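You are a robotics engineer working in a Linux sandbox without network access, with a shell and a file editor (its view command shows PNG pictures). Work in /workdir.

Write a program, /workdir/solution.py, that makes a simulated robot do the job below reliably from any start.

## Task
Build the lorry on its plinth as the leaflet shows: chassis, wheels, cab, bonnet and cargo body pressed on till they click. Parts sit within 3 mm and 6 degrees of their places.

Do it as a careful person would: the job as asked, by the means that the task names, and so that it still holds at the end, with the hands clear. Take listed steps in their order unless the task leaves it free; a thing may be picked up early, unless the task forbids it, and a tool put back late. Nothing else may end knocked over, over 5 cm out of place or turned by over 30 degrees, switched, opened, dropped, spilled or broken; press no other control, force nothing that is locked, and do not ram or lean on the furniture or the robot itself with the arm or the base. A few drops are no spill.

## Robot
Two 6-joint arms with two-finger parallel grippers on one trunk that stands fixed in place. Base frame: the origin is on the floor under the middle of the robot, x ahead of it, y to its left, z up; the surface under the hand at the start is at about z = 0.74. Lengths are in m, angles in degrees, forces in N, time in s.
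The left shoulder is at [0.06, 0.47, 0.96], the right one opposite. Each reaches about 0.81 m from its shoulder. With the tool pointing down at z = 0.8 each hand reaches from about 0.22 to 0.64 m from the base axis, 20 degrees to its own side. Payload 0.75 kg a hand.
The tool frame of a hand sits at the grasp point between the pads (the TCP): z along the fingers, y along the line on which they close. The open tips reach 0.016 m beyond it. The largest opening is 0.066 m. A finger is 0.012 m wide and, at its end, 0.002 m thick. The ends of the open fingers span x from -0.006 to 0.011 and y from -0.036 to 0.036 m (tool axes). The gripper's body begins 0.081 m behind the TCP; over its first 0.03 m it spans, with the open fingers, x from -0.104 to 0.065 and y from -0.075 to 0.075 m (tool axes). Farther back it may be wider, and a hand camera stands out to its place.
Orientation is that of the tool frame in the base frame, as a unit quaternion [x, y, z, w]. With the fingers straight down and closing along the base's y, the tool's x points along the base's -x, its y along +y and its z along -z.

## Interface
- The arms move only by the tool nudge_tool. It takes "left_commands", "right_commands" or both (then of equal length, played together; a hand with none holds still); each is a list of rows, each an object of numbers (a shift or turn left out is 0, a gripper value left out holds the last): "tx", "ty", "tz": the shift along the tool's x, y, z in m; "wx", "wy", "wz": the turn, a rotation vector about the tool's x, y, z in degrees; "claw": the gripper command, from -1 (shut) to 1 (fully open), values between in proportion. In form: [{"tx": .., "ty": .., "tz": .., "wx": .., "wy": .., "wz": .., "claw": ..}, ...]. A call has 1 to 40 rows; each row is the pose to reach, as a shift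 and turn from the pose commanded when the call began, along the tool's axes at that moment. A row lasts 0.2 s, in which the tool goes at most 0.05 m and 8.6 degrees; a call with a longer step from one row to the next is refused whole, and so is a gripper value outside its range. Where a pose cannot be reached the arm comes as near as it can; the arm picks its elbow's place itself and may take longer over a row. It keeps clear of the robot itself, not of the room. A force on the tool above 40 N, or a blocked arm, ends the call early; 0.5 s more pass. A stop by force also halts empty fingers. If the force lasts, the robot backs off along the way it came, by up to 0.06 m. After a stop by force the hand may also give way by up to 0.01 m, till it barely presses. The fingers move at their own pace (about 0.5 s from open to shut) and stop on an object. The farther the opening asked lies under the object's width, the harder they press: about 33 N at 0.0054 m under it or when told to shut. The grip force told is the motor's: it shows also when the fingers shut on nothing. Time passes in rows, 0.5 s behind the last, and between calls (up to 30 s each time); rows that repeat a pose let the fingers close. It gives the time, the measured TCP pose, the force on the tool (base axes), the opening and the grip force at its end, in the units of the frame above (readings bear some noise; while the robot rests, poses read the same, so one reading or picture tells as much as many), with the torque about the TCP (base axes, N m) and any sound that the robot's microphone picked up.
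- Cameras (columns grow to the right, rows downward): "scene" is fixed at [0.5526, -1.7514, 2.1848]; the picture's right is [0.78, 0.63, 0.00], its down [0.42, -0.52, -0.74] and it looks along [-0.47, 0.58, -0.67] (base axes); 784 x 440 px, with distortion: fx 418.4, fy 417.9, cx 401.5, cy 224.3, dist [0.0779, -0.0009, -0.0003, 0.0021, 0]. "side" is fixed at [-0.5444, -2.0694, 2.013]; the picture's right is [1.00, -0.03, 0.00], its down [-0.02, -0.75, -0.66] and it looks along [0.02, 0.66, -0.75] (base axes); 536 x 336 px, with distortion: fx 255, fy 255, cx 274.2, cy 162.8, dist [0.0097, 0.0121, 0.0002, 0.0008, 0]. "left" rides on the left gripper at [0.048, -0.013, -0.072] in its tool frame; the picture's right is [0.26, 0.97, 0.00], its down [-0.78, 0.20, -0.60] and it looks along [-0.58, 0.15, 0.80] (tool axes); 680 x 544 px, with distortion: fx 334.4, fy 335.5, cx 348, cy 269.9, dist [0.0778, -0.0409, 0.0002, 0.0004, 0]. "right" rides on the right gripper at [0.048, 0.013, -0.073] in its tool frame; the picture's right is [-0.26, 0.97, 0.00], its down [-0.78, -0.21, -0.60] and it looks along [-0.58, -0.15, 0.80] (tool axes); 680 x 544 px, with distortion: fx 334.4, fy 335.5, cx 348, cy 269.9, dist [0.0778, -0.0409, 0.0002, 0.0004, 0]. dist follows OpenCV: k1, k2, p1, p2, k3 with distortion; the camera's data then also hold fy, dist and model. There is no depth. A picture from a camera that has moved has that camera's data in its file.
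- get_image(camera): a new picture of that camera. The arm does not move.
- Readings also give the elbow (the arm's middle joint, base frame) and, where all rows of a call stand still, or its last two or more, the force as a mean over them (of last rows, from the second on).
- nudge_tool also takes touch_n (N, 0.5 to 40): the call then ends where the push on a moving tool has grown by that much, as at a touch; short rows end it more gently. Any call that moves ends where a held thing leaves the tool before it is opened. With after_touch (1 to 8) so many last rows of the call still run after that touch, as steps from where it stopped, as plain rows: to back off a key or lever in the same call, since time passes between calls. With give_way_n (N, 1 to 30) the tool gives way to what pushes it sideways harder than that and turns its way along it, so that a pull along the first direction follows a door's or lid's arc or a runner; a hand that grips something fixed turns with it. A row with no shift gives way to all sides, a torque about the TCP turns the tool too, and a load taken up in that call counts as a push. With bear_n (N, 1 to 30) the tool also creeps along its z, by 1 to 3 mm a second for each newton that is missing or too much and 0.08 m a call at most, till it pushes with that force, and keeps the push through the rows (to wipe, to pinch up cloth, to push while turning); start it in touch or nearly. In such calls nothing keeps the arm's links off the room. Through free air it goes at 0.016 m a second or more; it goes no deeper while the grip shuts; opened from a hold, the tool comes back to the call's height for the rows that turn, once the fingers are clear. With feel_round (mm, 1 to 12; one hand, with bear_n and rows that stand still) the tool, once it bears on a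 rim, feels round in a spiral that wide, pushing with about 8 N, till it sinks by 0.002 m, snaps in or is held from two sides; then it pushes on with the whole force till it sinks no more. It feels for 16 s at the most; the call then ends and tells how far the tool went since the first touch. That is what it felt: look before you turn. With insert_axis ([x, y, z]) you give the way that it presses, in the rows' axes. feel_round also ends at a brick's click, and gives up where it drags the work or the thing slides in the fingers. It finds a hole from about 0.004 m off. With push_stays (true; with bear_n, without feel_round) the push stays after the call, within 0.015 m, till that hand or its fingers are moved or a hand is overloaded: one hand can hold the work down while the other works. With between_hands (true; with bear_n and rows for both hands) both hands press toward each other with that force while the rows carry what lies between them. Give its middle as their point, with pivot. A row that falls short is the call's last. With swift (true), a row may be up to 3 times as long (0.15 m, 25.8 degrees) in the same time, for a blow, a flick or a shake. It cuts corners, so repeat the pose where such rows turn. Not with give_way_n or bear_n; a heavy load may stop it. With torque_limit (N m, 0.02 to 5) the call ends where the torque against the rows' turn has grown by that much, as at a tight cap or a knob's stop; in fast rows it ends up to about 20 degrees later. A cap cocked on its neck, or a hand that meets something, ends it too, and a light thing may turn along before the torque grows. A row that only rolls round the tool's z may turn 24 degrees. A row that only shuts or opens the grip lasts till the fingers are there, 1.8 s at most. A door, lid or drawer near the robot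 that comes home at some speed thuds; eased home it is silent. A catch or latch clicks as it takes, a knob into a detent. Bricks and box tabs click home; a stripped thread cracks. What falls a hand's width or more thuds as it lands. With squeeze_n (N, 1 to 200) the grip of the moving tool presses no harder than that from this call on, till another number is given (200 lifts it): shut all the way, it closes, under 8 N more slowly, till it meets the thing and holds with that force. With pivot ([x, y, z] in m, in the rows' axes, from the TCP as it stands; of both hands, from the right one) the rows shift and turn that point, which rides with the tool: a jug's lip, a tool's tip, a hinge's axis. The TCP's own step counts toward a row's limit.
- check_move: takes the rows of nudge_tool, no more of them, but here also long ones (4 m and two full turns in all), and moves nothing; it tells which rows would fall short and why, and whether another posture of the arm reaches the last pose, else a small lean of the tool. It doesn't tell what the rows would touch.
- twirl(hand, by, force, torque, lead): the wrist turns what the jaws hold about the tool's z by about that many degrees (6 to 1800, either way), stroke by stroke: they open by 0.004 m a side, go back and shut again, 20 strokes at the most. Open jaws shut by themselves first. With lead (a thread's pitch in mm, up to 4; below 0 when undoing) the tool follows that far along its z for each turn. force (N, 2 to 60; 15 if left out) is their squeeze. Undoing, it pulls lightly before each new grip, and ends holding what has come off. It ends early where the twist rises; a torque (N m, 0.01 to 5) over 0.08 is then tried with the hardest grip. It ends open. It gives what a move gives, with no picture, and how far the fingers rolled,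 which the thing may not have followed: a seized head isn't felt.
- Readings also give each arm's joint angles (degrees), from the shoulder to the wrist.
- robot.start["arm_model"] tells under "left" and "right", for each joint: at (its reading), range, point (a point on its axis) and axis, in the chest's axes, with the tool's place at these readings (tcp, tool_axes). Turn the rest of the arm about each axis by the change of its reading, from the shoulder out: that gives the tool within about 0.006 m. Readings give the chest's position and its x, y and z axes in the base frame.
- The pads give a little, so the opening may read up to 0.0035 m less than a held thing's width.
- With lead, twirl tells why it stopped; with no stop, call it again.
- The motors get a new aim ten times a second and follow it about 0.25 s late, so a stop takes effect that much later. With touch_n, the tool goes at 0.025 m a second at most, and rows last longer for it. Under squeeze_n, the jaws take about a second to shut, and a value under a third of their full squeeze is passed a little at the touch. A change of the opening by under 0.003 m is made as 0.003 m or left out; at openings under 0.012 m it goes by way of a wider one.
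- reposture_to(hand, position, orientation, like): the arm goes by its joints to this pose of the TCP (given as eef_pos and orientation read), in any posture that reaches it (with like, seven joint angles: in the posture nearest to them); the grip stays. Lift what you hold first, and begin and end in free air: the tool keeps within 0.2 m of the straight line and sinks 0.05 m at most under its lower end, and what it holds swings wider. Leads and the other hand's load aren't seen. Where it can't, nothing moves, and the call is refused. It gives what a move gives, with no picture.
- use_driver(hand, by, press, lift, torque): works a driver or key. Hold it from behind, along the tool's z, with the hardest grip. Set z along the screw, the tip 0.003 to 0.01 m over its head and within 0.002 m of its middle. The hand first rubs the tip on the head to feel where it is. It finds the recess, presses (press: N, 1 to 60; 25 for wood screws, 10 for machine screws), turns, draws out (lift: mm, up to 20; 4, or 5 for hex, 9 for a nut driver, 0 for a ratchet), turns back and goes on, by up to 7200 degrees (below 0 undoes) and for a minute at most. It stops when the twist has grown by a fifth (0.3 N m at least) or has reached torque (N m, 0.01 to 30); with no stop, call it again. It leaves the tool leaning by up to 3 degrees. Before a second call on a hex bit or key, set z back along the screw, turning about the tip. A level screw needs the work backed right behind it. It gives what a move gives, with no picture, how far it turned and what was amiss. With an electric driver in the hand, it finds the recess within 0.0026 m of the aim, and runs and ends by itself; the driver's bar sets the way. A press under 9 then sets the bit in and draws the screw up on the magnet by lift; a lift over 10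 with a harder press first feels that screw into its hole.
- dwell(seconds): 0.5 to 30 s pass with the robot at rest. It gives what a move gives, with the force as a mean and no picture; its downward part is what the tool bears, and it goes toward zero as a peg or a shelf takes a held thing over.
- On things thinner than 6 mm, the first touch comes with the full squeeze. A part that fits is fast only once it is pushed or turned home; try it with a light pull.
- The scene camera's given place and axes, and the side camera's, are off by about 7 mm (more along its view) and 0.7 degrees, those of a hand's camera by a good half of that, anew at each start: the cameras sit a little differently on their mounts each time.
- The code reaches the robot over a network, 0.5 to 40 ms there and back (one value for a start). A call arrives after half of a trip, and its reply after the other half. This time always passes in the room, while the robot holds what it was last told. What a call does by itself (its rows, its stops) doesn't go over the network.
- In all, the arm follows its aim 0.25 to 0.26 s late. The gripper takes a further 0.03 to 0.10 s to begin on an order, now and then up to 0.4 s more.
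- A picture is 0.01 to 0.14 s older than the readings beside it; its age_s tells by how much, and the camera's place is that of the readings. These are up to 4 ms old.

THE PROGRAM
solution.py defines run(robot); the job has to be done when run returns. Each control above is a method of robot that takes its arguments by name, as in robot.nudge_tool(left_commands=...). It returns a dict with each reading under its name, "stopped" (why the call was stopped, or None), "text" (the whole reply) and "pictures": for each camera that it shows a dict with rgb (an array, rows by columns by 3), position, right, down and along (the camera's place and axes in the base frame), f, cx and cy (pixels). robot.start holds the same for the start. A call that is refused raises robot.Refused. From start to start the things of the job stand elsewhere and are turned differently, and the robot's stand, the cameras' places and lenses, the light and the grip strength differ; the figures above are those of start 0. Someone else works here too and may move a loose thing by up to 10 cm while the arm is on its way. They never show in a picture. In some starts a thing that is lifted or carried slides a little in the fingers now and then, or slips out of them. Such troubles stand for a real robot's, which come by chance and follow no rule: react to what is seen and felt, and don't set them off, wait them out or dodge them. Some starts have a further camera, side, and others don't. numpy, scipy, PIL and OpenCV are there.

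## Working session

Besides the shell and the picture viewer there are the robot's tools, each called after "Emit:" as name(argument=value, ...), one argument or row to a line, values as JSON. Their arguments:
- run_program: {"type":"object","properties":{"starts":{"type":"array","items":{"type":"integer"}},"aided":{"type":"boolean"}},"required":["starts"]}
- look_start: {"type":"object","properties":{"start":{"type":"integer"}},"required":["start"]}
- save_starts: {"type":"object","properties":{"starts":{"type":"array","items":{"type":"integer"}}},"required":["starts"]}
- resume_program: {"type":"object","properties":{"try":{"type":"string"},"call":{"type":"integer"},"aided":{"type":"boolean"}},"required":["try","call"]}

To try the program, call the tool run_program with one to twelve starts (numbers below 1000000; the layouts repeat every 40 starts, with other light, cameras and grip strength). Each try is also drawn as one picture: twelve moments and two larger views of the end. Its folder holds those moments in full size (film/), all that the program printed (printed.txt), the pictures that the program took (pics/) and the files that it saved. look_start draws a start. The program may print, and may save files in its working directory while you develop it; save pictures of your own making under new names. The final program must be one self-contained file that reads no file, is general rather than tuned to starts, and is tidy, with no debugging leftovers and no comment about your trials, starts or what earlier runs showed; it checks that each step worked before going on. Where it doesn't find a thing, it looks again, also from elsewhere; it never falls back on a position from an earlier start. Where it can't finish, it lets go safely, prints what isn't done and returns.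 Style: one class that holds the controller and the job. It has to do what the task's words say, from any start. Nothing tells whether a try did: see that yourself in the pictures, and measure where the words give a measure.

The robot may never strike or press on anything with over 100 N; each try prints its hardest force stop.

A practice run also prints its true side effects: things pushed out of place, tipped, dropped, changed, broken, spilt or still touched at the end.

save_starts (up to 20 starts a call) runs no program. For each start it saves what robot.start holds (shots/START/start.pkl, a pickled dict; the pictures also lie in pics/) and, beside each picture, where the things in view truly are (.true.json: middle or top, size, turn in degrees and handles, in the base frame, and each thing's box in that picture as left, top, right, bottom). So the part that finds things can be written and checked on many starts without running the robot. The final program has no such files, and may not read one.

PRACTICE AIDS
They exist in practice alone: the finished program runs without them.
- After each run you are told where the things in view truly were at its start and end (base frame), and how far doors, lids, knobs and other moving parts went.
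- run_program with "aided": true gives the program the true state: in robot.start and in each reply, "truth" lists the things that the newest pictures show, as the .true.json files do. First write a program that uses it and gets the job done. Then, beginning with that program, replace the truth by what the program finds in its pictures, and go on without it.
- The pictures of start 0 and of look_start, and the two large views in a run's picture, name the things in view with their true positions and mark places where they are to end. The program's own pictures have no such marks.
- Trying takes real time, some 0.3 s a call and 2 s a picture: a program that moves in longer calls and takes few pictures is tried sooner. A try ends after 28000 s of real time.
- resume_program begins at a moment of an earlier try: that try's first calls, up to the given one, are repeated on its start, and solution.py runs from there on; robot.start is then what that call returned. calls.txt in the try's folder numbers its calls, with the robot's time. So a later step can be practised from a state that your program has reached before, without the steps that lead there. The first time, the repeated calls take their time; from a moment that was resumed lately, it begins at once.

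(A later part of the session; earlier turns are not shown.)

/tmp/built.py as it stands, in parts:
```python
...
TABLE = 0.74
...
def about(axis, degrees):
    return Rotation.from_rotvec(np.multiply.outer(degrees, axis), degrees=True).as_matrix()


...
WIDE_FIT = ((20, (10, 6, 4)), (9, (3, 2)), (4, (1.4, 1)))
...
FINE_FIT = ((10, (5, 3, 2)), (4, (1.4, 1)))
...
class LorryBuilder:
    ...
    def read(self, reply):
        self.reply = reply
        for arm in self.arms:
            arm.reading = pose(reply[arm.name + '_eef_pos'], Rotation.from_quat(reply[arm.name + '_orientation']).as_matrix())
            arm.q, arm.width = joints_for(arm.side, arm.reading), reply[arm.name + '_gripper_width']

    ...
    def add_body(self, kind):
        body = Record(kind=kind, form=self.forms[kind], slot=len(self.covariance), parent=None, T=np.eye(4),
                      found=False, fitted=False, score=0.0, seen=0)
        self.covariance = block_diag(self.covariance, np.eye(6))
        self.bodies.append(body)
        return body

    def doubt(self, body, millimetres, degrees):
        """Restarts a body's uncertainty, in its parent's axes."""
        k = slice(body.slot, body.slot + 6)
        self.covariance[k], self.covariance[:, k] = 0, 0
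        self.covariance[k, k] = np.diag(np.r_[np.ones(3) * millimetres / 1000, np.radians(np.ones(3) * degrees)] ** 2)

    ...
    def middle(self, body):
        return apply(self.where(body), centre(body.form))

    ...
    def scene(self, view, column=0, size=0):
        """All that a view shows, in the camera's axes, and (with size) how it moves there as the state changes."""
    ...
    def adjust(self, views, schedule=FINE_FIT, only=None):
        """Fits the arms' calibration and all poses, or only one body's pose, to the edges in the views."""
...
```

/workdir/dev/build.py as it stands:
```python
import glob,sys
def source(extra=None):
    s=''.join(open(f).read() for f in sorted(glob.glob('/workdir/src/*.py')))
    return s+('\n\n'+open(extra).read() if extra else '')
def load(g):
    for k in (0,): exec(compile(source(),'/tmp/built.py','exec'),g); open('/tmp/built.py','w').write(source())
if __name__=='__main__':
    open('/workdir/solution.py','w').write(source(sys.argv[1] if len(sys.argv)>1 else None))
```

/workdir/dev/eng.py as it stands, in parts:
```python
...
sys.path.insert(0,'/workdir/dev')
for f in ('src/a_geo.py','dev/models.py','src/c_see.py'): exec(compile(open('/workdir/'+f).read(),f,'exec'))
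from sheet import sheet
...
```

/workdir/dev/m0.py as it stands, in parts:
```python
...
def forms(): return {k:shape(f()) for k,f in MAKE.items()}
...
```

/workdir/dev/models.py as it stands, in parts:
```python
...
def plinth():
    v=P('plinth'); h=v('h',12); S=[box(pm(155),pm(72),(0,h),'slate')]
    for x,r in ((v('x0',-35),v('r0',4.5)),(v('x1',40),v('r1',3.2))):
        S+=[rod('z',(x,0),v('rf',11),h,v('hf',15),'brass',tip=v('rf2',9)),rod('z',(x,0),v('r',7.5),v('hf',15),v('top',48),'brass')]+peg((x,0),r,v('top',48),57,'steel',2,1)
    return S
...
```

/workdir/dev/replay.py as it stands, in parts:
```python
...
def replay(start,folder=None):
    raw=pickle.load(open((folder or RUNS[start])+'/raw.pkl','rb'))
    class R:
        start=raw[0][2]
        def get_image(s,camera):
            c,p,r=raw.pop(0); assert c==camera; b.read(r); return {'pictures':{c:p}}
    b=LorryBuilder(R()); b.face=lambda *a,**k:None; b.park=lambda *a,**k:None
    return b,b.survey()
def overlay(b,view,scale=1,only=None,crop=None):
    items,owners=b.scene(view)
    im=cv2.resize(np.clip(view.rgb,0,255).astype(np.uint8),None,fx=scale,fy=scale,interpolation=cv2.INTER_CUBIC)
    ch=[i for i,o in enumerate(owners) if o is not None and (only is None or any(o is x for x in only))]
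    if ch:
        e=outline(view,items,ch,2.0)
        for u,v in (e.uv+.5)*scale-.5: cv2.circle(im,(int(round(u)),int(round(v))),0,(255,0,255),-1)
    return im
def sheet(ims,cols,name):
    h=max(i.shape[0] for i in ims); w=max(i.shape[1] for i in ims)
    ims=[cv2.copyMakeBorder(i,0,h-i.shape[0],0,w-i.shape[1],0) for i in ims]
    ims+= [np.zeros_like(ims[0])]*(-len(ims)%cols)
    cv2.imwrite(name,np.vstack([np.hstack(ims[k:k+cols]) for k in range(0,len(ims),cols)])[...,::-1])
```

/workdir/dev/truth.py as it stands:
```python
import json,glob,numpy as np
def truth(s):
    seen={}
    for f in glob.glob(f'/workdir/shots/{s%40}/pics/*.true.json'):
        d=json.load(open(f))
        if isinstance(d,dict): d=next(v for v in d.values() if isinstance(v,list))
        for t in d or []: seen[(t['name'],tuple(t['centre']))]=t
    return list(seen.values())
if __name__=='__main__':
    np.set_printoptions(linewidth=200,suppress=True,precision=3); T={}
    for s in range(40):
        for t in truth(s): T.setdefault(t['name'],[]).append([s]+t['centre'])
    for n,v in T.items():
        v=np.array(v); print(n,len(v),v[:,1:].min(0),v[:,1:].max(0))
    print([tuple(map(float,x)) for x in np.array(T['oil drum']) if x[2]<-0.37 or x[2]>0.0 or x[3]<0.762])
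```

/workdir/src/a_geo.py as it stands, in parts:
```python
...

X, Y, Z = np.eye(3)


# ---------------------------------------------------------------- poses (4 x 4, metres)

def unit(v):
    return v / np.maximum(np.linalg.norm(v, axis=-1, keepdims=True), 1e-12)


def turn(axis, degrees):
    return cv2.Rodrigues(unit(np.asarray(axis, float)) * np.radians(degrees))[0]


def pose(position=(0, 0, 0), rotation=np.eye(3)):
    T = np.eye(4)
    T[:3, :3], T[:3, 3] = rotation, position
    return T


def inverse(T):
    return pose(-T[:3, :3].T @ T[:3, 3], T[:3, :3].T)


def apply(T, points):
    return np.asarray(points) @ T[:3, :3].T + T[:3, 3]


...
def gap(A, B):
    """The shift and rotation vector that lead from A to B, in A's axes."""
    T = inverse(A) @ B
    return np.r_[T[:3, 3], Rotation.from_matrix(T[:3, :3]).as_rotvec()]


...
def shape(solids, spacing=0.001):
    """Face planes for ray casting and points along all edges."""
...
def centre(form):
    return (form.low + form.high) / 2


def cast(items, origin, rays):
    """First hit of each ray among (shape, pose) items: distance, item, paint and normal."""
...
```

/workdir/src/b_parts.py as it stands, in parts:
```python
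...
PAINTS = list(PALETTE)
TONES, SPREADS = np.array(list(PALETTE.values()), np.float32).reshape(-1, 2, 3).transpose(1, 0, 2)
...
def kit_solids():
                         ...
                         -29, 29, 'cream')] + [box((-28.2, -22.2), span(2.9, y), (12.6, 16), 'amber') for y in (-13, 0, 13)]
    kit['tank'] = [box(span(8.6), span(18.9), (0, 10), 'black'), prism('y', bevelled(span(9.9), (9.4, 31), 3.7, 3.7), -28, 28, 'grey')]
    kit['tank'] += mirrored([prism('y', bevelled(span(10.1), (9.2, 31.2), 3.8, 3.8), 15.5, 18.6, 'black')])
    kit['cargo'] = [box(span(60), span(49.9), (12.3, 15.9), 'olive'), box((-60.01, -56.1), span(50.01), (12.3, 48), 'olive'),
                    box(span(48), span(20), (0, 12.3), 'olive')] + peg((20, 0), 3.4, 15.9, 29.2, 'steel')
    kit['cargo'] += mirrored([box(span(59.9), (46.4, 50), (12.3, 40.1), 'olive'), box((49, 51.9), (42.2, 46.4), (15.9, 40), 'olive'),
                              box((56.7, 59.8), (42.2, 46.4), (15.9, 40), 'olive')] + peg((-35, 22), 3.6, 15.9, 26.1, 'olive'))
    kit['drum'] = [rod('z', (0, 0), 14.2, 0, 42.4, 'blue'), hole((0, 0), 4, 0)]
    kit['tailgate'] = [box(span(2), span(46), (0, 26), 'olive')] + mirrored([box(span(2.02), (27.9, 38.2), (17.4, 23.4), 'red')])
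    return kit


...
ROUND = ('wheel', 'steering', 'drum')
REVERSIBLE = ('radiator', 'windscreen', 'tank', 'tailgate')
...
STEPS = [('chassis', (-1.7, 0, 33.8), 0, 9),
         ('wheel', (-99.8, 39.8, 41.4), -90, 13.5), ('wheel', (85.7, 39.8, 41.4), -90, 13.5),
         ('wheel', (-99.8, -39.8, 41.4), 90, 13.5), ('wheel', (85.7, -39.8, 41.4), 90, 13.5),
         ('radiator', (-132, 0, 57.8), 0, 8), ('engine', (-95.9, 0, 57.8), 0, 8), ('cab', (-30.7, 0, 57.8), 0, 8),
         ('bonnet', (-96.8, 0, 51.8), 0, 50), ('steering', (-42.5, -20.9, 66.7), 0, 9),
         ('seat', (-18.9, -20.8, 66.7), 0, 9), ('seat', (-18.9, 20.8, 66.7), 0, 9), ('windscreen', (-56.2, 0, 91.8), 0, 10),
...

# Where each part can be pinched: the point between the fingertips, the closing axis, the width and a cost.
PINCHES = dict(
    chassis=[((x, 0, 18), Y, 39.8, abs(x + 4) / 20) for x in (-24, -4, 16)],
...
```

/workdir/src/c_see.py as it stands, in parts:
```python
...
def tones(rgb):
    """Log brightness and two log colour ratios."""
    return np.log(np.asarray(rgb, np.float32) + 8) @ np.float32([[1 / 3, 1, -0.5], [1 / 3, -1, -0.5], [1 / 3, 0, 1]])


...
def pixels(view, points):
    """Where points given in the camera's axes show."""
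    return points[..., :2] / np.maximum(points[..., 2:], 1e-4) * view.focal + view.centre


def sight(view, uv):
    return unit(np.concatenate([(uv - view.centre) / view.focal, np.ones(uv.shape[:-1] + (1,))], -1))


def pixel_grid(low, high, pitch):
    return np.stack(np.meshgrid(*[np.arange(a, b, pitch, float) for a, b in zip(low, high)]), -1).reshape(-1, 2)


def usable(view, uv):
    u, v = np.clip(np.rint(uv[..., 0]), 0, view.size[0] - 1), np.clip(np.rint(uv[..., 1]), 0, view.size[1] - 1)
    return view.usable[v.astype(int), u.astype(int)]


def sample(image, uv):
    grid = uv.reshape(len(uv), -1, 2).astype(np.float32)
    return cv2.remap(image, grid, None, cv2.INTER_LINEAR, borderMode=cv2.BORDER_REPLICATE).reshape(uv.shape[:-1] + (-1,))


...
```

View /tmp/l.png

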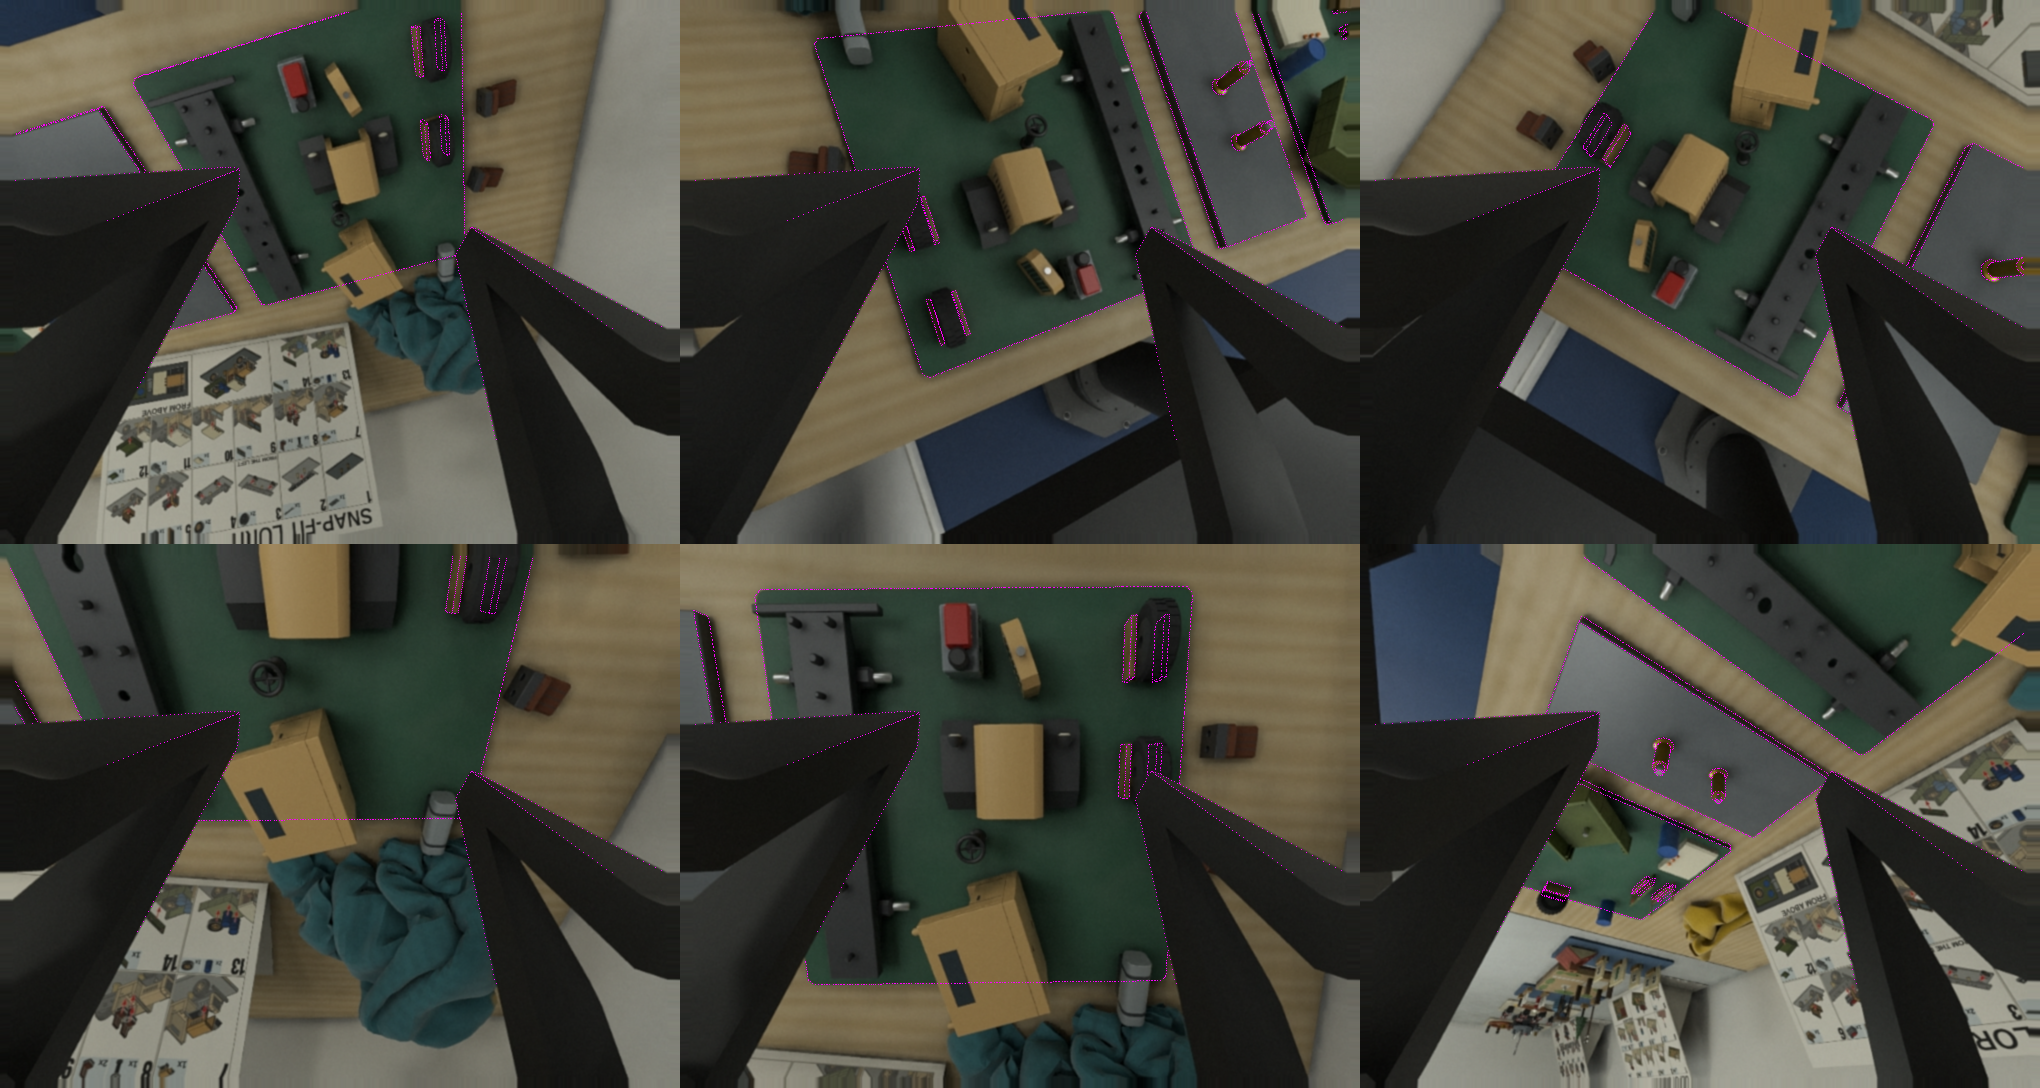

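View /tmp/r.png

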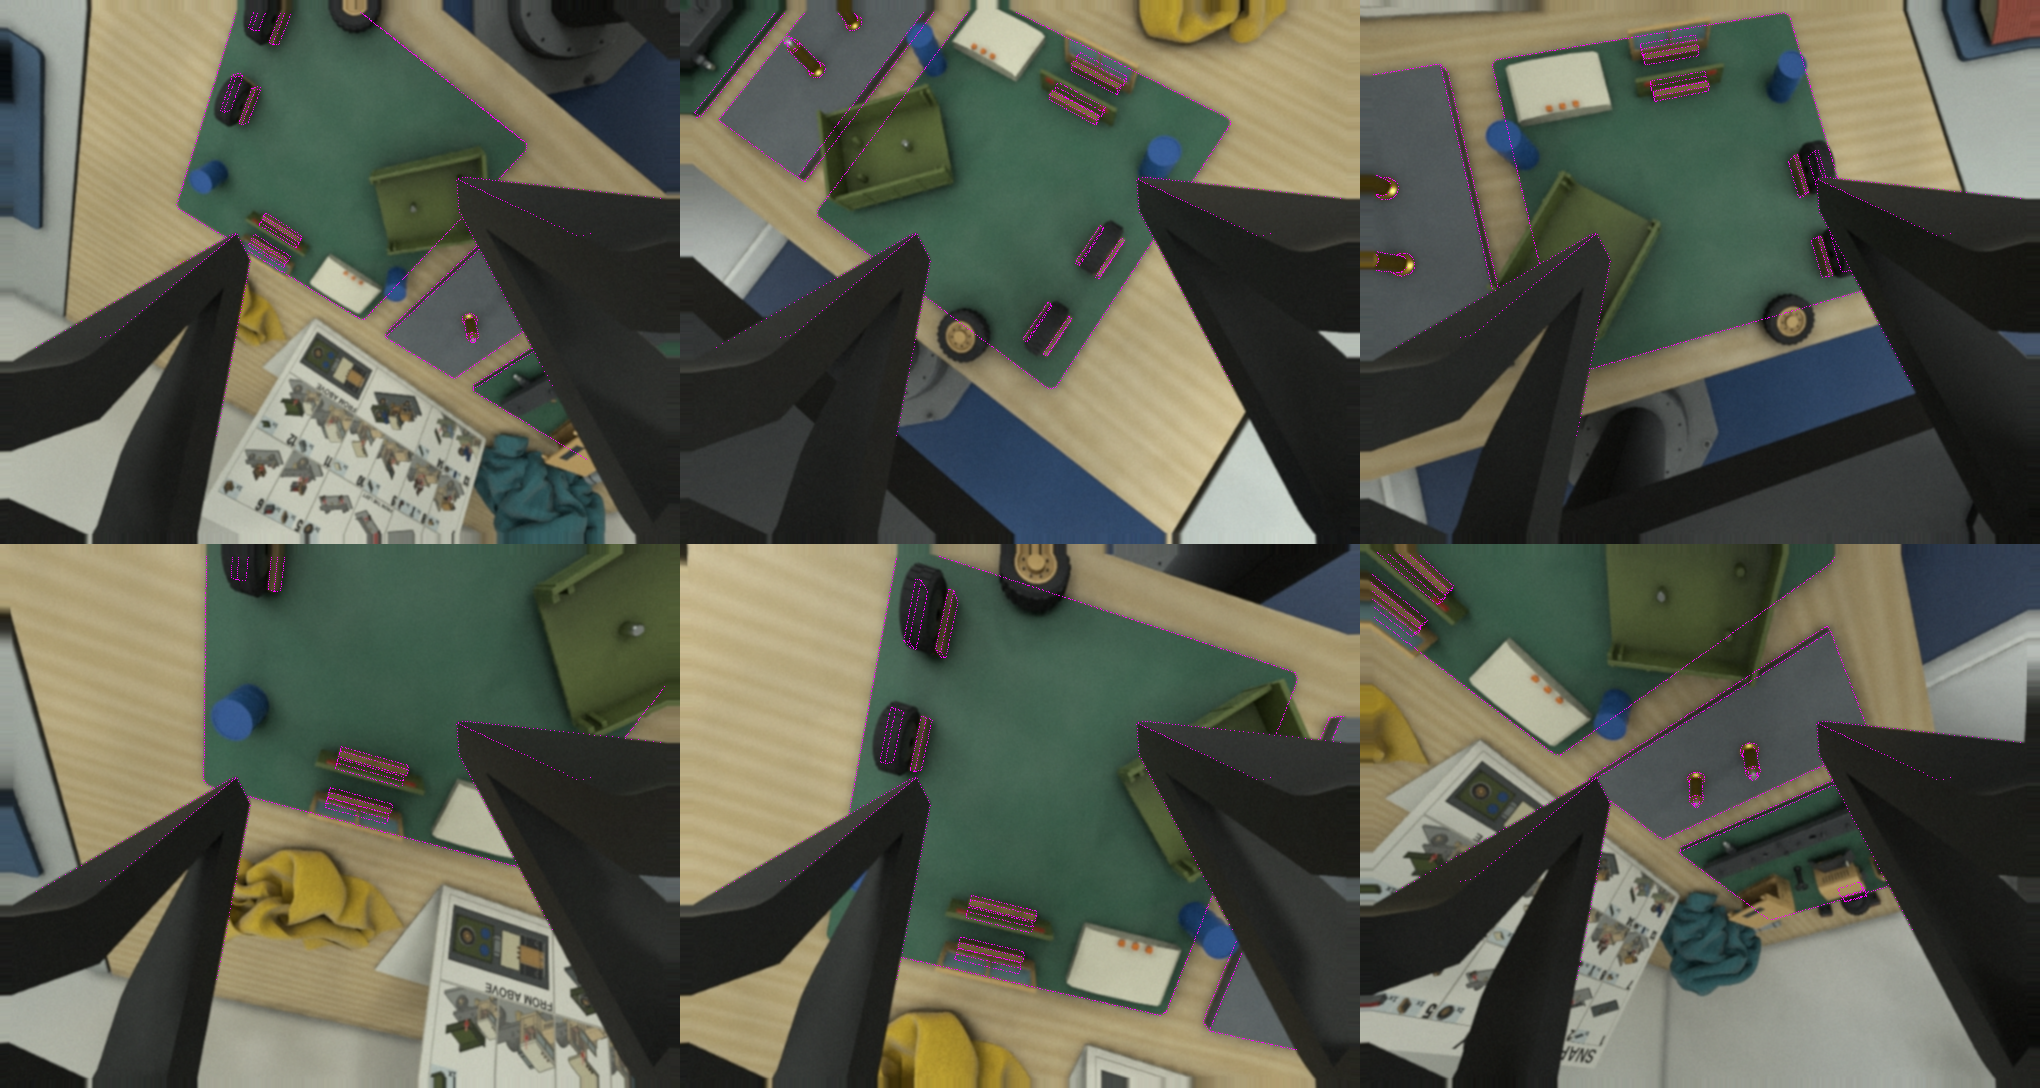

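```bash
cd /workdir && python3 - <<'E'
import re
p='src/a_geo.py'; s=open(p).read()
s+='''

def aspects(form, count=150):
    """For each of the DIRECTIONS: points that show on a shape from there, their paints and the area that shows."""
    spread = np.outer(np.arange(1, 1200), [0.7548776662, 0.5698402910]) % 1
    corners, seen = np.vstack(form.corners), []
    for direction in DIRECTIONS:
        across = np.linalg.svd((corners - centre(form)) @ (np.eye(3) - np.outer(direction, direction)), full_matrices=False)[2][:2]
        flat, eye = (corners - centre(form)) @ across.T, centre(form) + 2 * direction
        rays = unit((flat.min(0) + spread * np.ptp(flat, axis=0)) @ across - 2 * direction)
        hit = cast([(form, np.eye(4))], eye, rays)
        some = np.resize(np.flatnonzero(hit.item == 0), count)
        seen.append((eye + rays[some] * hit.t[some, None], hit.paint[some], (hit.item == 0).mean() * np.ptp(flat, axis=0).prod()))
    points, paints, areas = map(np.array, zip(*seen))
    return Record(points=np.float32(points - centre(form)), paints=paints, areas=areas)


def rests(form, is_round):
    """The turns in which a shape lies on one of its large sides, each with the height of its middle."""
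    hull, sides = ConvexHull(np.vstack(form.corners)), [[-Z, 0.0]]
    a, b, c = hull.points[hull.simplices.T]
    areas = np.linalg.norm(np.cross(b - a, c - a), axis=1)
    for k in np.argsort(-areas):
        normal = hull.equations[k, :3]
        same = [side for side in sides if (abs(side[0][2] - normal[2]) < 0.3 if is_round else side[0] @ normal > 0.93)]
        if same:
            same[0][1] += areas[k]
        else:
            sides.append([normal, areas[k]])
    turns = [Rotation.align_vectors([-Z], [normal])[0].as_matrix() for normal, area in sides
             if area > 0.2 * max(side[1] for side in sides) or normal[2] == -1]
    return [(R, -((hull.points - centre(form)) @ R[2]).min()) for R in turns]
'''
s=s.replace('''X, Y, Z = np.eye(3)
''','''X, Y, Z = np.eye(3)
DIRECTIONS = np.array([[np.sqrt(1 - h * h) * np.cos(2.4 * k), np.sqrt(1 - h * h) * np.sin(2.4 * k), h]
                       for k, h in enumerate(np.linspace(-0.99, 0.99, 100))])
''')
open(p,'w').write(s)
p='src/c_see.py'; s=open(p).read()
s+='''

def plausibility(view, paint):
    """The log likelihood of a paint at every other pixel."""
    error = (view.tones[::2, ::2].reshape(-1, 3) - view.cast - TONES[paint]) / SPREADS[paint]
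    return -3 * np.log1p((error * error).sum(-1) / 6) - np.log(SPREADS).sum(1)[paint]


def evidence(view, form):
    """For a shape's paints, maps of how much better they explain the picture than the known backdrop does."""
    maps = np.zeros((len(PAINTS),) + view.usable[::2, ::2].shape, np.float32)
    for paint in set(form.paints):
        maps[paint] = (np.clip(plausibility(view, paint) - view.backdrop, -2, 2) * view.open).reshape(maps.shape[1:])
    return maps * view.usable[::2, ::2]


def support(view, maps, camera, form, middles, turns, count=None):
    """The evidence, in pixels, that a shape has its middle at each of many points with the given turns."""
    eyes = np.einsum('hi,hij->hj', camera[:3, 3] - middles, turns)
    aspect = (eyes @ DIRECTIONS.T).argmax(1)
    points = form.aspects.points[aspect, :count] @ np.float32(np.swapaxes(turns, 1, 2) @ camera[:3, :3])
    points += np.float32(apply(inverse(camera), middles))[:, None]
    u, v = (np.clip(points[..., k] / np.maximum(points[..., 2], 0.01) * np.float32(view.focal[k] / 2) + np.float32(view.centre[k] / 2 + 0.5),
                    0, maps.shape[2 - k] - 1).astype(int) for k in (0, 1))
    return maps[form.aspects.paints[aspect, :count], v, u].mean(1) * form.aspects.areas[aspect] * view.focal.prod() / (eyes ** 2).sum(1)
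'''
open(p,'w').write(s)
p='src/f_find.py'; s=open(p).read()
s+='''
    def ground(self, places):
        """The height of the table, mat or plinth at each of many places."""
        height = np.full(len(places), TABLE)
        for slab, thickness in [(mat, 0.008) for mat in self.mats] + [(self.plinth, 0.0117)]:
            over = (np.abs((places[:, :2] - slab.T[:2, 3]) @ slab.T[:2, :2]) < slab.form.high[:2]).all(1)
            height[over] = TABLE + thickness
        return height

    def mask(self, view, body=None):
        """Notes where a view shows bare backdrop, or strikes one more body out of that."""
        rays = sight(view, pixel_grid((0, 0), view.size, 2))
        items, owners = self.scene(view)
        if body:
            view.open &= cast([item for item, owner in zip(items, owners) if owner is body], np.zeros(3), rays).item < 0
            return
        hit = cast(items, np.zeros(3), rays)
        view.open = np.isin(hit.item, [0] + [k for k, owner in enumerate(owners) if any(owner is slab for slab in self.mats + [self.plinth])])
        view.backdrop = np.maximum(plausibility(view, hit.paint), 2.5)

    def guesses(self, body, views, places):
        """The likeliest ways in which a part lies at one of the places, by the colours in the views."""
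        form, random = body.form, np.random.default_rng(0)
        looks = [(view, evidence(view, form), self.camera(view)) for view in views]
        turns, heights = map(np.array, zip(*form.rests))

        def poses(g):
            rest = g[:, 3].astype(int)
            return np.c_[g[:, :2], self.ground(g) + heights[rest]], about(Z, g[:, 2]) @ turns[rest]

        def rate(g, count=None):
            middles, turned = poses(g)
            return sum(support(*look, form, middles, turned, count) for look in looks)

        points, hints = np.c_[places, self.ground(places) + 0.012], []
        for view, maps, camera in looks:
            hints.append(sample(cv2.blur(maps.max(0), (5, 5)), pixels(view, apply(inverse(camera), points))[:, None] / 2)[:, 0, 0])
        odds = np.mean(hints, 0) ** 2 + 1e-4
        g = np.c_[places[random.choice(len(places), 12000, p=odds / odds.sum())], random.uniform(0, 360, 12000),
                  random.integers(0, len(turns), 12000)]
        scores, size = rate(g, 30), np.linalg.norm(form.high - form.low)
        for keep, shift, swing in ((120, 0.12, 12), (60, 0.06, 7), (30, 0.03, 4), (16, 0.015, 2), (12, 0.008, 1), (6, 0, 0)):
            g = self.distinct(body, g[np.argsort(-scores)], poses, keep)
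            g = np.vstack([g] + [g + random.normal(size=g.shape) * [shift * size, shift * size, swing, 0] for _ in range(30 if shift else 0)])
            scores = rate(g, 60 if keep > 50 else None)
        return [pose(m, R) @ pose(-centre(form)) for m, R in zip(*poses(g))]

    @staticmethod
    def distinct(body, guesses, poses, count):
        """The first few guesses that differ clearly from those before them."""
        middles, turns = poses(guesses)
        axes = turns[:, :, 2] if body.kind in ROUND else turns.reshape(-1, 9) / np.sqrt(2)
        kept, left = [], np.arange(len(guesses))
        while len(left) and len(kept) < count:
            kept.append(left[0])
            apart = np.linalg.norm(axes[left] - axes[left[0]], axis=1)
            if body.kind in REVERSIBLE:
                apart = np.minimum(apart, np.linalg.norm(axes[left] - axes[left[0]] * np.tile([-1, -1, 1], 3), axis=1))
            left = left[(apart > 0.6) | (np.linalg.norm(middles[left] - middles[left[0]], axis=1) > 0.02 + 0.2 * body.form.high.max())]
        return guesses[kept]

    def identify(self, body, views, candidates, lean=5.0):
        """Fits each candidate pose to the views and keeps the best; returns all ratings."""
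        looks, results = [(view, evidence(view, body.form), self.camera(view)) for view in views], []
        body.parent, body.found = None, True
        for T in candidates:
            body.T = T
            self.doubt(body, (4, 4, 2), (lean, lean, 8))
            self.adjust(views, FINE_FIT, only=body)
            colours = sum(support(*look, body.form, self.middle(body)[None], body.T[None, :3, :3])[0] for look in looks)
            results.append((colours / 12 + (body.score - 0.35) * body.seen, colours, body.score, body.seen, body.T))
        results.sort(key=lambda r: -r[0])
        body.rating, _, body.score, body.seen, body.T = results[0]
        self.doubt(body, (2, 2, 1.5), (3, 3, 4))
        return results

    def places(self, around, radius):
        """Points near a place where a loose part may lie."""
        grid = pixel_grid(around[:2] - radius, around[:2] + radius, 0.004)
        local = [(grid - mat.T[:2, 3]) @ mat.T[:2, :2] for mat in self.mats]
        return grid[(local[0][:, 0] > -0.195) & (local[0][:, 0] < 0.2) & (local[0][:, 1] < 0.27) & (local[1][:, 1] > -0.27)]

    def find_parts(self, views):
        """Finds the parts of the leaflet's steps on and around the mats, the large ones first."""
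        self.parts = [self.add_body(kind) for kind, *_ in STEPS]
        for kind in {kind for kind, *_ in STEPS}:
            self.forms[kind].aspects, self.forms[kind].rests = aspects(self.forms[kind]), rests(self.forms[kind], kind in ROUND)
        for view in views:
            self.mask(view)
        self.log = {}
        for index in FINDING_ORDER:
            body, side = self.parts[index], int(index in ON_RIGHT_MAT)
            mat, own = self.mats[side], [view for view in views if view.arm is self.arms[side]]
            if index in STANDS:
                candidates = [mat.T @ pose(np.array(STANDS[index][0]) / 1000, turn(X, STANDS[index][1]))]
            else:
                candidates = self.guesses(body, own, self.places(mat.T[:3, 3], 0.26))
            self.log[index] = self.identify(body, own, candidates)
            for view in views:
                self.mask(view, body)
'''
open(p,'w').write(s)
p='src/b_parts.py'; s=open(p).read()
s=s.replace('''
# Where each part can be pinched''','''ON_RIGHT_MAT = (3, 4, 12, 13, 15, 16, 17, 18, 19)
FINDING_ORDER = (1, 2, 3, 4, 12, 19, 0, 7, 8, 15, 13, 18, 16, 17, 6, 14, 5, 10, 11, 9)
# The steps whose parts come in a cradle or holder: the place on the mat and the turn about x.
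STANDS = {1: ((-118.1, 128.2, 34), -90), 2: ((-28, 128.2, 34), -90), 3: ((-118.1, -128.2, 34), 90),
          4: ((-28, -128.2, 34), 90), 12: ((140.3, -18, 8), 0), 19: ((98.3, -18, 8), 0)}

# Where each part can be pinched''')
open(p,'w').write(s)
E
cat > /tmp/a.py <<'E'
exec(open('/workdir/dev/replay.py').read())
NAMES=dict(chassis='lorry chassis',wheel='lorry wheel',radiator='lorry radiator',engine='lorry engine',cab='lorry cab',bonnet='lorry bonnet',steering='steering column',seat='lorry seat',windscreen='lorry windscreen',roof='cab roof',tank='lorry fuel tank',cargo='cargo body',drum='oil drum',tailgate='tailgate')
def check(s,verbose):
    b,views=replay(s); t=time.time(); b.find_parts(views); t=time.time()-t
    pickle.dump(([x.T for x in b.parts]),open(f'/tmp/found{s}.pkl','wb'))
    tr=truth(s); rows=[]
    for i,p in enumerate(b.parts):
        c=[x for x in tr if x['name']==NAMES[p.kind] or p.kind=='wheel' and 'wheel' in x['name']]
        m=b.middle(p); x=min(c,key=lambda x:np.linalg.norm(x['centre']-m)) if c else dict(centre=m*np.nan,yaw=np.nan)
        R=p.T[:3,:3]; tilt=np.degrees(np.arccos(R[2,2])); yaw=np.degrees(np.arctan2(R[1,0],R[0,0]))
        rows.append((i,p,(m-x['centre'])*1e3,tilt,x.get('tilt',0),(yaw-x['yaw']-90+180)%360-180))
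    off=[np.nanmedian([r[2] for r in rows if (r[0] in ON_RIGHT_MAT)==k],0) for k in (0,1)]
    print('start',s,'time %.0f'%t,off)
    for i,p,d,tilt,tt,dy in rows:
        d=d-off[i in ON_RIGHT_MAT]
        if p.kind in ROUND: dy=0
        if p.kind in REVERSIBLE: dy=(dy+90)%180-90
        bad=np.linalg.norm(d)>5 or (abs(tilt-(tt or 0))>6 and i not in(1,2,3,4)) or (abs(dy)>6 and tilt<30)
        L=b.log[i]
        if verbose or bad or (len(L)>1 and L[1][0]>0.85*L[0][0] and np.abs(gap(L[0][4],L[1][4])[3:]).max()>.3 and p.kind not in ROUND+REVERSIBLE): print('  ','BAD' if bad else '   ',i,p.kind,d.round(1),'tilt %.0f/%s dyaw %.0f'%(tilt,tt,dy),' | '.join('%.0f c%.0f e%.2f'%(r[0],r[1]/12,r[2]) for r in L[:3]))
    return b,views
if __name__=='__main__':
    for s in sys.argv[2:]: b,views=check(int(s),int(sys.argv[1]))
    sheet([overlay(b,views[k],2,b.parts)[:800] for k in (4,7)],2,'/tmp/l.png')
E
cp /tmp/a.py dev/chk_find.py; time python3 dev/chk_find.py 1 13
```

```text
start 13 time 26 [array([3.87, 0.42, 0.47]), array([ 0.98, -1.5 ,  0.63])]
       0 chassis [-0.8 -0.1 -0.1] tilt 0/0 dyaw -0 8066 c7419 e0.57 | 6833 c6770 e0.37 | 6619 c6539 e0.38
       1 wheel [nan nan nan] tilt 90/0 dyaw 0 539 c446 e0.53
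       2 wheel [nan nan nan] tilt 90/0 dyaw 0 773 c633 e0.55
       3 wheel [nan nan nan] tilt 91/0 dyaw 0 519 c441 e0.51
       4 wheel [nan nan nan] tilt 90/0 dyaw 0 778 c623 e0.58
       5 radiator [0.  0.5 1.7] tilt 0/0 dyaw -0 537 c429 e0.57 | 515 c424 e0.59 | 503 c411 e0.59
   BAD 6 engine [277.  140.   -3.7] tilt 169/0 dyaw 180 426 c425 e0.36 | 424 c408 e0.40 | 359 c409 e0.18
       7 cab [-0.7 -0.2  0.2] tilt 90/90 dyaw 48 6221 c5434 e0.73 | 4412 c4441 e0.33 | 4287 c4076 e0.47
       8 bonnet [-0.   0.3  0. ] tilt 0/0 dyaw -0 6379 c5702 e0.65 | 5593 c5267 e0.50 | 4734 c4605 e0.42
       9 steering [-0.2  0.  -1.2] tilt 1/0 dyaw 0 297 c191 e0.53 | 27 c106 e0.16 | -45 c33 e0.17
       10 seat [ 0.1 -0.   0.3] tilt 88/90 dyaw -15 529 c375 e0.65 | 430 c333 e0.59 | 366 c251 e0.64
       11 seat [ 0.6 -0.7  0.7] tilt 88/90 dyaw 11 367 c251 e0.64 | 305 c230 e0.55 | 225 c174 e0.49
       12 windscreen [ 0.7 -0.2 -0.9] tilt 1/0 dyaw -0 851 c588 e0.68
       13 roof [ 0.7 -0.1  0. ] tilt 1/0 dyaw -0 3373 c3062 e0.64 | 3065 c2865 e0.66 | 3031 c2821 e0.67
   BAD 14 tank [14.7  6.3 -8. ] tilt 135/0 dyaw 2 24 c39 e0.20 | 2 c36 e0.08 | -19 c0 e0.25
       15 cargo [-0.2  1.1 -0. ] tilt 0/0 dyaw -1 8147 c7382 e0.70 | 8016 c7633 e0.51 | 7221 c6958 e0.46
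       16 drum [-0.2 -0.1  1.3] tilt 0/0 dyaw 0 588 c496 e0.67 | 580 c496 e0.69 | 363 c375 e0.30
       17 drum [-1.7  0.6  1.8] tilt 0/0 dyaw 0 582 c499 e0.69 | 358 c375 e0.27 | 346 c371 e0.26
   BAD 18 wheel [nan nan nan] tilt 15/0 dyaw 0 945 c689 e0.65 | 422 c234 e0.61 | 35 c140 e0.15
       19 tailgate [ 0.2  0.1 -0.7] tilt 1/0 dyaw -1 755 c548 e0.68
real	0m32.114s
user	0m37.156s
sys	0m0.742s
```

```bash
cd /workdir && cat > dev/tone_stats.py <<'E'
exec(open('/workdir/dev/replay.py').read())
NAMES=dict(chassis='lorry chassis',wheel='lorry wheel',radiator='lorry radiator',engine='lorry engine',cab='lorry cab',bonnet='lorry bonnet',steering='steering column',seat='lorry seat',windscreen='lorry windscreen',roof='cab roof',tank='lorry fuel tank',cargo='cargo body',drum='oil drum',tailgate='tailgate')
from collections import defaultdict
S=defaultdict(list)
for s in map(int,sys.argv[2:]):
    b,views=replay(s); tr=truth(s); pl=[x for x in tr if 'plinth' in x['name']][0]; off=b.plinth.T[:3,3]-pl['centre']; off[2]=0
    parts=[]
    for i,(kind,*_) in enumerate(STEPS):
        p=b.add_body(kind); side=int(i in ON_RIGHT_MAT); own=[v for v in views if v.arm is b.arms[side]]
        if i in STANDS: p.T=b.mats[side].T@pose(np.array(STANDS[i][0])/1e3,turn(X,STANDS[i][1]))
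        else:
            c=[x for x in tr if x['name']==NAMES[kind]]; k=sum(1 for j in range(i) if STEPS[j][0]==kind)
            if kind=='wheel' or len(c)<=k or c[k].get('tilt',0)>3: continue
            p.T=pose(c[k]['centre']+off,turn(Z,c[k]['yaw']+90))@pose(-centre(p.form))
        p.found=True; b.doubt(p,(5,5,1),(1,1,4)); b.adjust(own,WIDE_FIT,only=p); parts.append(p)
    for v in views:
        uv=pixel_grid((0,0),v.size,3); items,owners=b.scene(v); h=cast(items,np.zeros(3),sight(v,uv))
        code=(h.item*32+h.paint).reshape(-1,len(range(0,v.size[0],3))).astype(np.float32); inner=(cv2.erode(code,np.ones((2,2)))==cv2.dilate(code,np.ones((2,2)))).ravel()&usable(v,uv)
        t=sample(v.tones,uv[:,None])[:,0]-v.cast
        P=apply(b.camera(v),sight(v,uv)*h.t[:,None])
        for k,o in enumerate(owners):
            if k==0: name='table'; m0=inner&(h.item==0)&(np.abs(P[:,0]-b.mats[0].T[0,3])<.16)&(np.abs(P[:,1]-.05)<.5)
            elif not hasattr(o,'form') or (o.score<0.45 and any(o is p for p in parts)): continue
            else: name=o.kind; m0=inner&(h.item==k)
            for pt in set(h.paint[m0]): S[(PAINTS[pt],name)].append(t[m0&(h.paint==pt)][::1+int((m0&(h.paint==pt)).sum()/300)])
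pickle.dump(dict(S),open(sys.argv[1],'wb'))
E
export OMP_NUM_THREADS=1 OPENBLAS_NUM_THREADS=1
(python3 dev/tone_stats.py /tmp/s1.pkl 3 5 6 11 13 17 20 & python3 dev/tone_stats.py /tmp/s2.pkl 24 27 28 31 36 39; wait)
cat > /tmp/b.py <<'E'
exec(open('/workdir/dev/replay.py').read())
A=pickle.load(open('/tmp/s1.pkl','rb')); B=pickle.load(open('/tmp/s2.pkl','rb'))
for k in sorted(set(A)|set(B)):
    t=np.vstack(A.get(k,[])+B.get(k,[])); q=np.percentile(t,[16,50,84],axis=0)
    print('%-8s %-10s %6d'%(*k,len(t)),q[1],(q[2]-q[0])/2,'  now',TONES[PAINTS.index(k[0])],SPREADS[PAINTS.index(k[0])])
E
python3 /tmp/b.py
```

```text
Traceback (most recent call last):
  File "/workdir/dev/tone_stats.py", line 19, in <module>
    t=sample(v.tones,uv[:,None])[:,0]-v.cast
      ~~~~~~^^^^^^^^^^^^^^^^^^^^
  File "/tmp/built.py", line 354, in sample
    return cv2.remap(image, grid, None, cv2.INTER_LINEAR, borderMode=cv2.BORDER_REPLICATE).reshape(uv.shape[:-1] + (-1,))
           ~~~~~~~~~^^^^^^^^^^^^^^^^^^^^^^^^^^^^^^^^^^^^^^^^^^^^^^^^^^^^^^^^^^^^^^^^^^^^^^
cv2.error: OpenCV(4.12.0) /io/opencv/modules/imgproc/src/imgwarp.cpp:1713: error: (-215:Assertion failed) dst.cols < SHRT_MAX && dst.rows < SHRT_MAX && src.cols < SHRT_MAX && src.rows < SHRT_MAX in function 'remap'

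Traceback (most recent call last):
  File "/workdir/dev/tone_stats.py", line 19, in <module>
    t=sample(v.tones,uv[:,None])[:,0]-v.cast
      ~~~~~~^^^^^^^^^^^^^^^^^^^^
  File "/tmp/built.py", line 354, in sample
    return cv2.remap(image, grid, None, cv2.INTER_LINEAR, borderMode=cv2.BORDER_REPLICATE).reshape(uv.shape[:-1] + (-1,))
           ~~~~~~~~~^^^^^^^^^^^^^^^^^^^^^^^^^^^^^^^^^^^^^^^^^^^^^^^^^^^^^^^^^^^^^^^^^^^^^^
cv2.error: OpenCV(4.12.0) /io/opencv/modules/imgproc/src/imgwarp.cpp:1713: error: (-215:Assertion failed) dst.cols < SHRT_MAX && dst.rows < SHRT_MAX && src.cols < SHRT_MAX && src.rows < SHRT_MAX in function 'remap'

Traceback (most recent call last):
  File "/tmp/b.py", line 2, in <module>
    A=pickle.load(open('/tmp/s1.pkl','rb')); B=pickle.load(open('/tmp/s2.pkl','rb'))
                  ~~~~^^^^^^^^^^^^^^^^^^^^
FileNotFoundError: [Errno 2] No such file or directory: '/tmp/s1.pkl'
```

```bash
cd /workdir && sed -i 's|t=sample(v.tones,uv\[:,None\])\[:,0\]-v.cast|t=v.tones[::3,::3].reshape(-1,3)-v.cast|' dev/tone_stats.py
export OMP_NUM_THREADS=1 OPENBLAS_NUM_THREADS=1
(python3 dev/tone_stats.py /tmp/s1.pkl 3 5 6 11 13 17 20 & python3 dev/tone_stats.py /tmp/s2.pkl 24 27 28 31 36 39; wait); python3 /tmp/b.py
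```

```text
amber    roof          156 [ 4.91  0.43 -0.72] [0.16 0.14 0.29]   now [ 4.75  0.41 -0.74] [0.5  0.2  0.25]
black    bonnet      16837 [ 4.3  -0.04 -0.  ] [0.27 0.03 0.03]   now [ 4.2  -0.02  0.  ] [0.5  0.07 0.09]
black    cab          1829 [ 4.11 -0.07 -0.03] [0.14 0.1  0.17]   now [ 4.2  -0.02  0.  ] [0.5  0.07 0.09]
black    chassis     26126 [ 4.48 -0.04  0.02] [0.2  0.03 0.01]   now [ 4.2  -0.02  0.  ] [0.5  0.07 0.09]
black    engine        618 [ 4.27 -0.04 -0.01] [0.27 0.03 0.03]   now [ 4.2  -0.02  0.  ] [0.5  0.07 0.09]
black    seat          109 [ 3.91 -0.06 -0.04] [0.18 0.2  0.11]   now [ 4.2  -0.02  0.  ] [0.5  0.07 0.09]
black    steering     1951 [ 4.04 -0.09 -0.02] [0.33 0.07 0.03]   now [ 4.2  -0.02  0.  ] [0.5  0.07 0.09]
black    tank          682 [ 3.91 -0.13  0.03] [0.2  0.04 0.02]   now [ 4.2  -0.02  0.  ] [0.5  0.07 0.09]
blue     drum        16084 [ 4.56 -0.47  0.69] [0.29 0.11 0.09]   now [ 4.4  -0.44  0.65] [0.5  0.1  0.17]
brass    plinth       5198 [ 3.99  0.21 -1.07] [0.31 0.04 0.21]   now [ 4.3   0.21 -1.  ] [0.6  0.12 0.35]
cream    roof        19610 [ 5.43  0.02 -0.14] [0.1  0.02 0.01]   now [ 5.25  0.01 -0.14] [0.35 0.06 0.09]
floor    cab          9781 [ 4.4   0.2  -0.57] [0.2  0.03 0.05]   now [ 4.3   0.22 -0.55] [0.5  0.08 0.13]
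glass    windscreen   5394 [ 4.8  -0.21  0.14] [0.13 0.04 0.04]   now [ 4.8  -0.17  0.1 ] [0.45 0.07 0.12]
grey     engine       2175 [ 4.57 -0.09  0.01] [0.34 0.05 0.03]   now [ 4.8  -0.05  0.02] [0.45 0.06 0.09]
grey     tank         6829 [ 5.11 -0.08  0.02] [0.2  0.02 0.01]   now [ 4.8  -0.05  0.02] [0.45 0.06 0.09]
grille   radiator     1223 [ 3.94 -0.16 -0.13] [0.28 0.13 0.14]   now [ 4.1   0.03 -0.22] [0.55 0.1  0.2 ]
hole     cab             1 [ 3.7   0.23 -0.73] [0. 0. 0.]   now [ 3.5  -0.04 -0.1 ] [0.45 0.15 0.25]
hole     chassis       489 [ 3.4  -0.18  0.  ] [0.54 0.08 0.04]   now [ 3.5  -0.04 -0.1 ] [0.45 0.15 0.25]
hole     wheel           7 [ 3.76 -0.04 -0.07] [0.68 0.09 0.07]   now [ 3.5  -0.04 -0.1 ] [0.45 0.15 0.25]
leather  seat         6101 [ 4.27  0.37 -0.46] [0.2  0.05 0.06]   now [ 4.3   0.38 -0.44] [0.5  0.1  0.12]
mat      left mat    30281 [ 4.43 -0.34 -0.02] [0.19 0.04 0.02]   now [ 4.5  -0.31 -0.02] [0.45 0.07 0.09]
mat      right mat   29546 [ 4.56 -0.32 -0.02] [0.15 0.04 0.01]   now [ 4.5  -0.31 -0.02] [0.45 0.07 0.09]
olive    cargo       24378 [ 4.37 -0.09 -0.4 ] [0.26 0.02 0.07]   now [ 4.3  -0.08 -0.4 ] [0.5  0.06 0.13]
olive    tailgate     7785 [ 4.3  -0.08 -0.48] [0.22 0.03 0.08]   now [ 4.3  -0.08 -0.4 ] [0.5  0.06 0.13]
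red      engine       2988 [ 4.65  0.83 -0.5 ] [0.18 0.21 0.14]   now [ 4.6   0.85 -0.53] [0.5  0.2  0.18]
red      tailgate       17 [ 4.39  0.55 -0.67] [0.13 0.23 0.08]   now [ 4.6   0.85 -0.53] [0.5  0.2  0.18]
slate    plinth      35959 [ 4.79 -0.04  0.03] [0.13 0.02 0.01]   now [ 4.8  -0.03  0.03] [0.4  0.06 0.08]
stand    left mat     3060 [ 4.56  0.13 -0.5 ] [0.19 0.03 0.06]   now [ 4.4   0.16 -0.5 ] [0.5  0.08 0.13]
stand    right mat    9147 [ 4.43  0.18 -0.53] [0.3  0.05 0.08]   now [ 4.4   0.16 -0.5 ] [0.5  0.08 0.13]
steel    bonnet          1 [ 4.97  0.01 -0.11] [0. 0. 0.]   now [ 5.2   0.   -0.05] [0.6  0.08 0.1 ]
steel    cargo         232 [ 4.69 -0.04 -0.15] [0.43 0.05 0.18]   now [ 5.2   0.   -0.05] [0.6  0.08 0.1 ]
steel    chassis       915 [ 5.06 -0.04 -0.03] [0.32 0.03 0.03]   now [ 5.2   0.   -0.05] [0.6  0.08 0.1 ]
steel    plinth        395 [ 4.96  0.   -0.06] [0.33 0.06 0.15]   now [ 5.2   0.   -0.05] [0.6  0.08 0.1 ]
steel    radiator       73 [ 5.12 -0.02 -0.08] [0.2  0.06 0.11]   now [ 5.2   0.   -0.05] [0.6  0.08 0.1 ]
tan      bonnet      15381 [ 5.21  0.15 -0.49] [0.11 0.03 0.03]   now [ 4.9   0.17 -0.5 ] [0.5  0.07 0.11]
tan      cab         18709 [ 4.79  0.18 -0.54] [0.27 0.04 0.05]   now [ 4.9   0.17 -0.5 ] [0.5  0.07 0.11]
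tan      radiator     3660 [ 5.12  0.14 -0.48] [0.21 0.03 0.04]   now [ 4.9   0.17 -0.5 ] [0.5  0.07 0.11]
tan      windscreen   3421 [ 4.78  0.18 -0.47] [0.34 0.04 0.08]   now [ 4.9   0.17 -0.5 ] [0.5  0.07 0.11]
tyre     wheel       29197 [ 4.   -0.02 -0.01] [0.23 0.04 0.03]   now [ 3.9   0.   -0.02] [0.45 0.07 0.09]
wood     table       43129 [ 5.13  0.1  -0.31] [0.16 0.03 0.03]   now [ 5.1   0.09 -0.3 ] [0.35 0.06 0.09]
```

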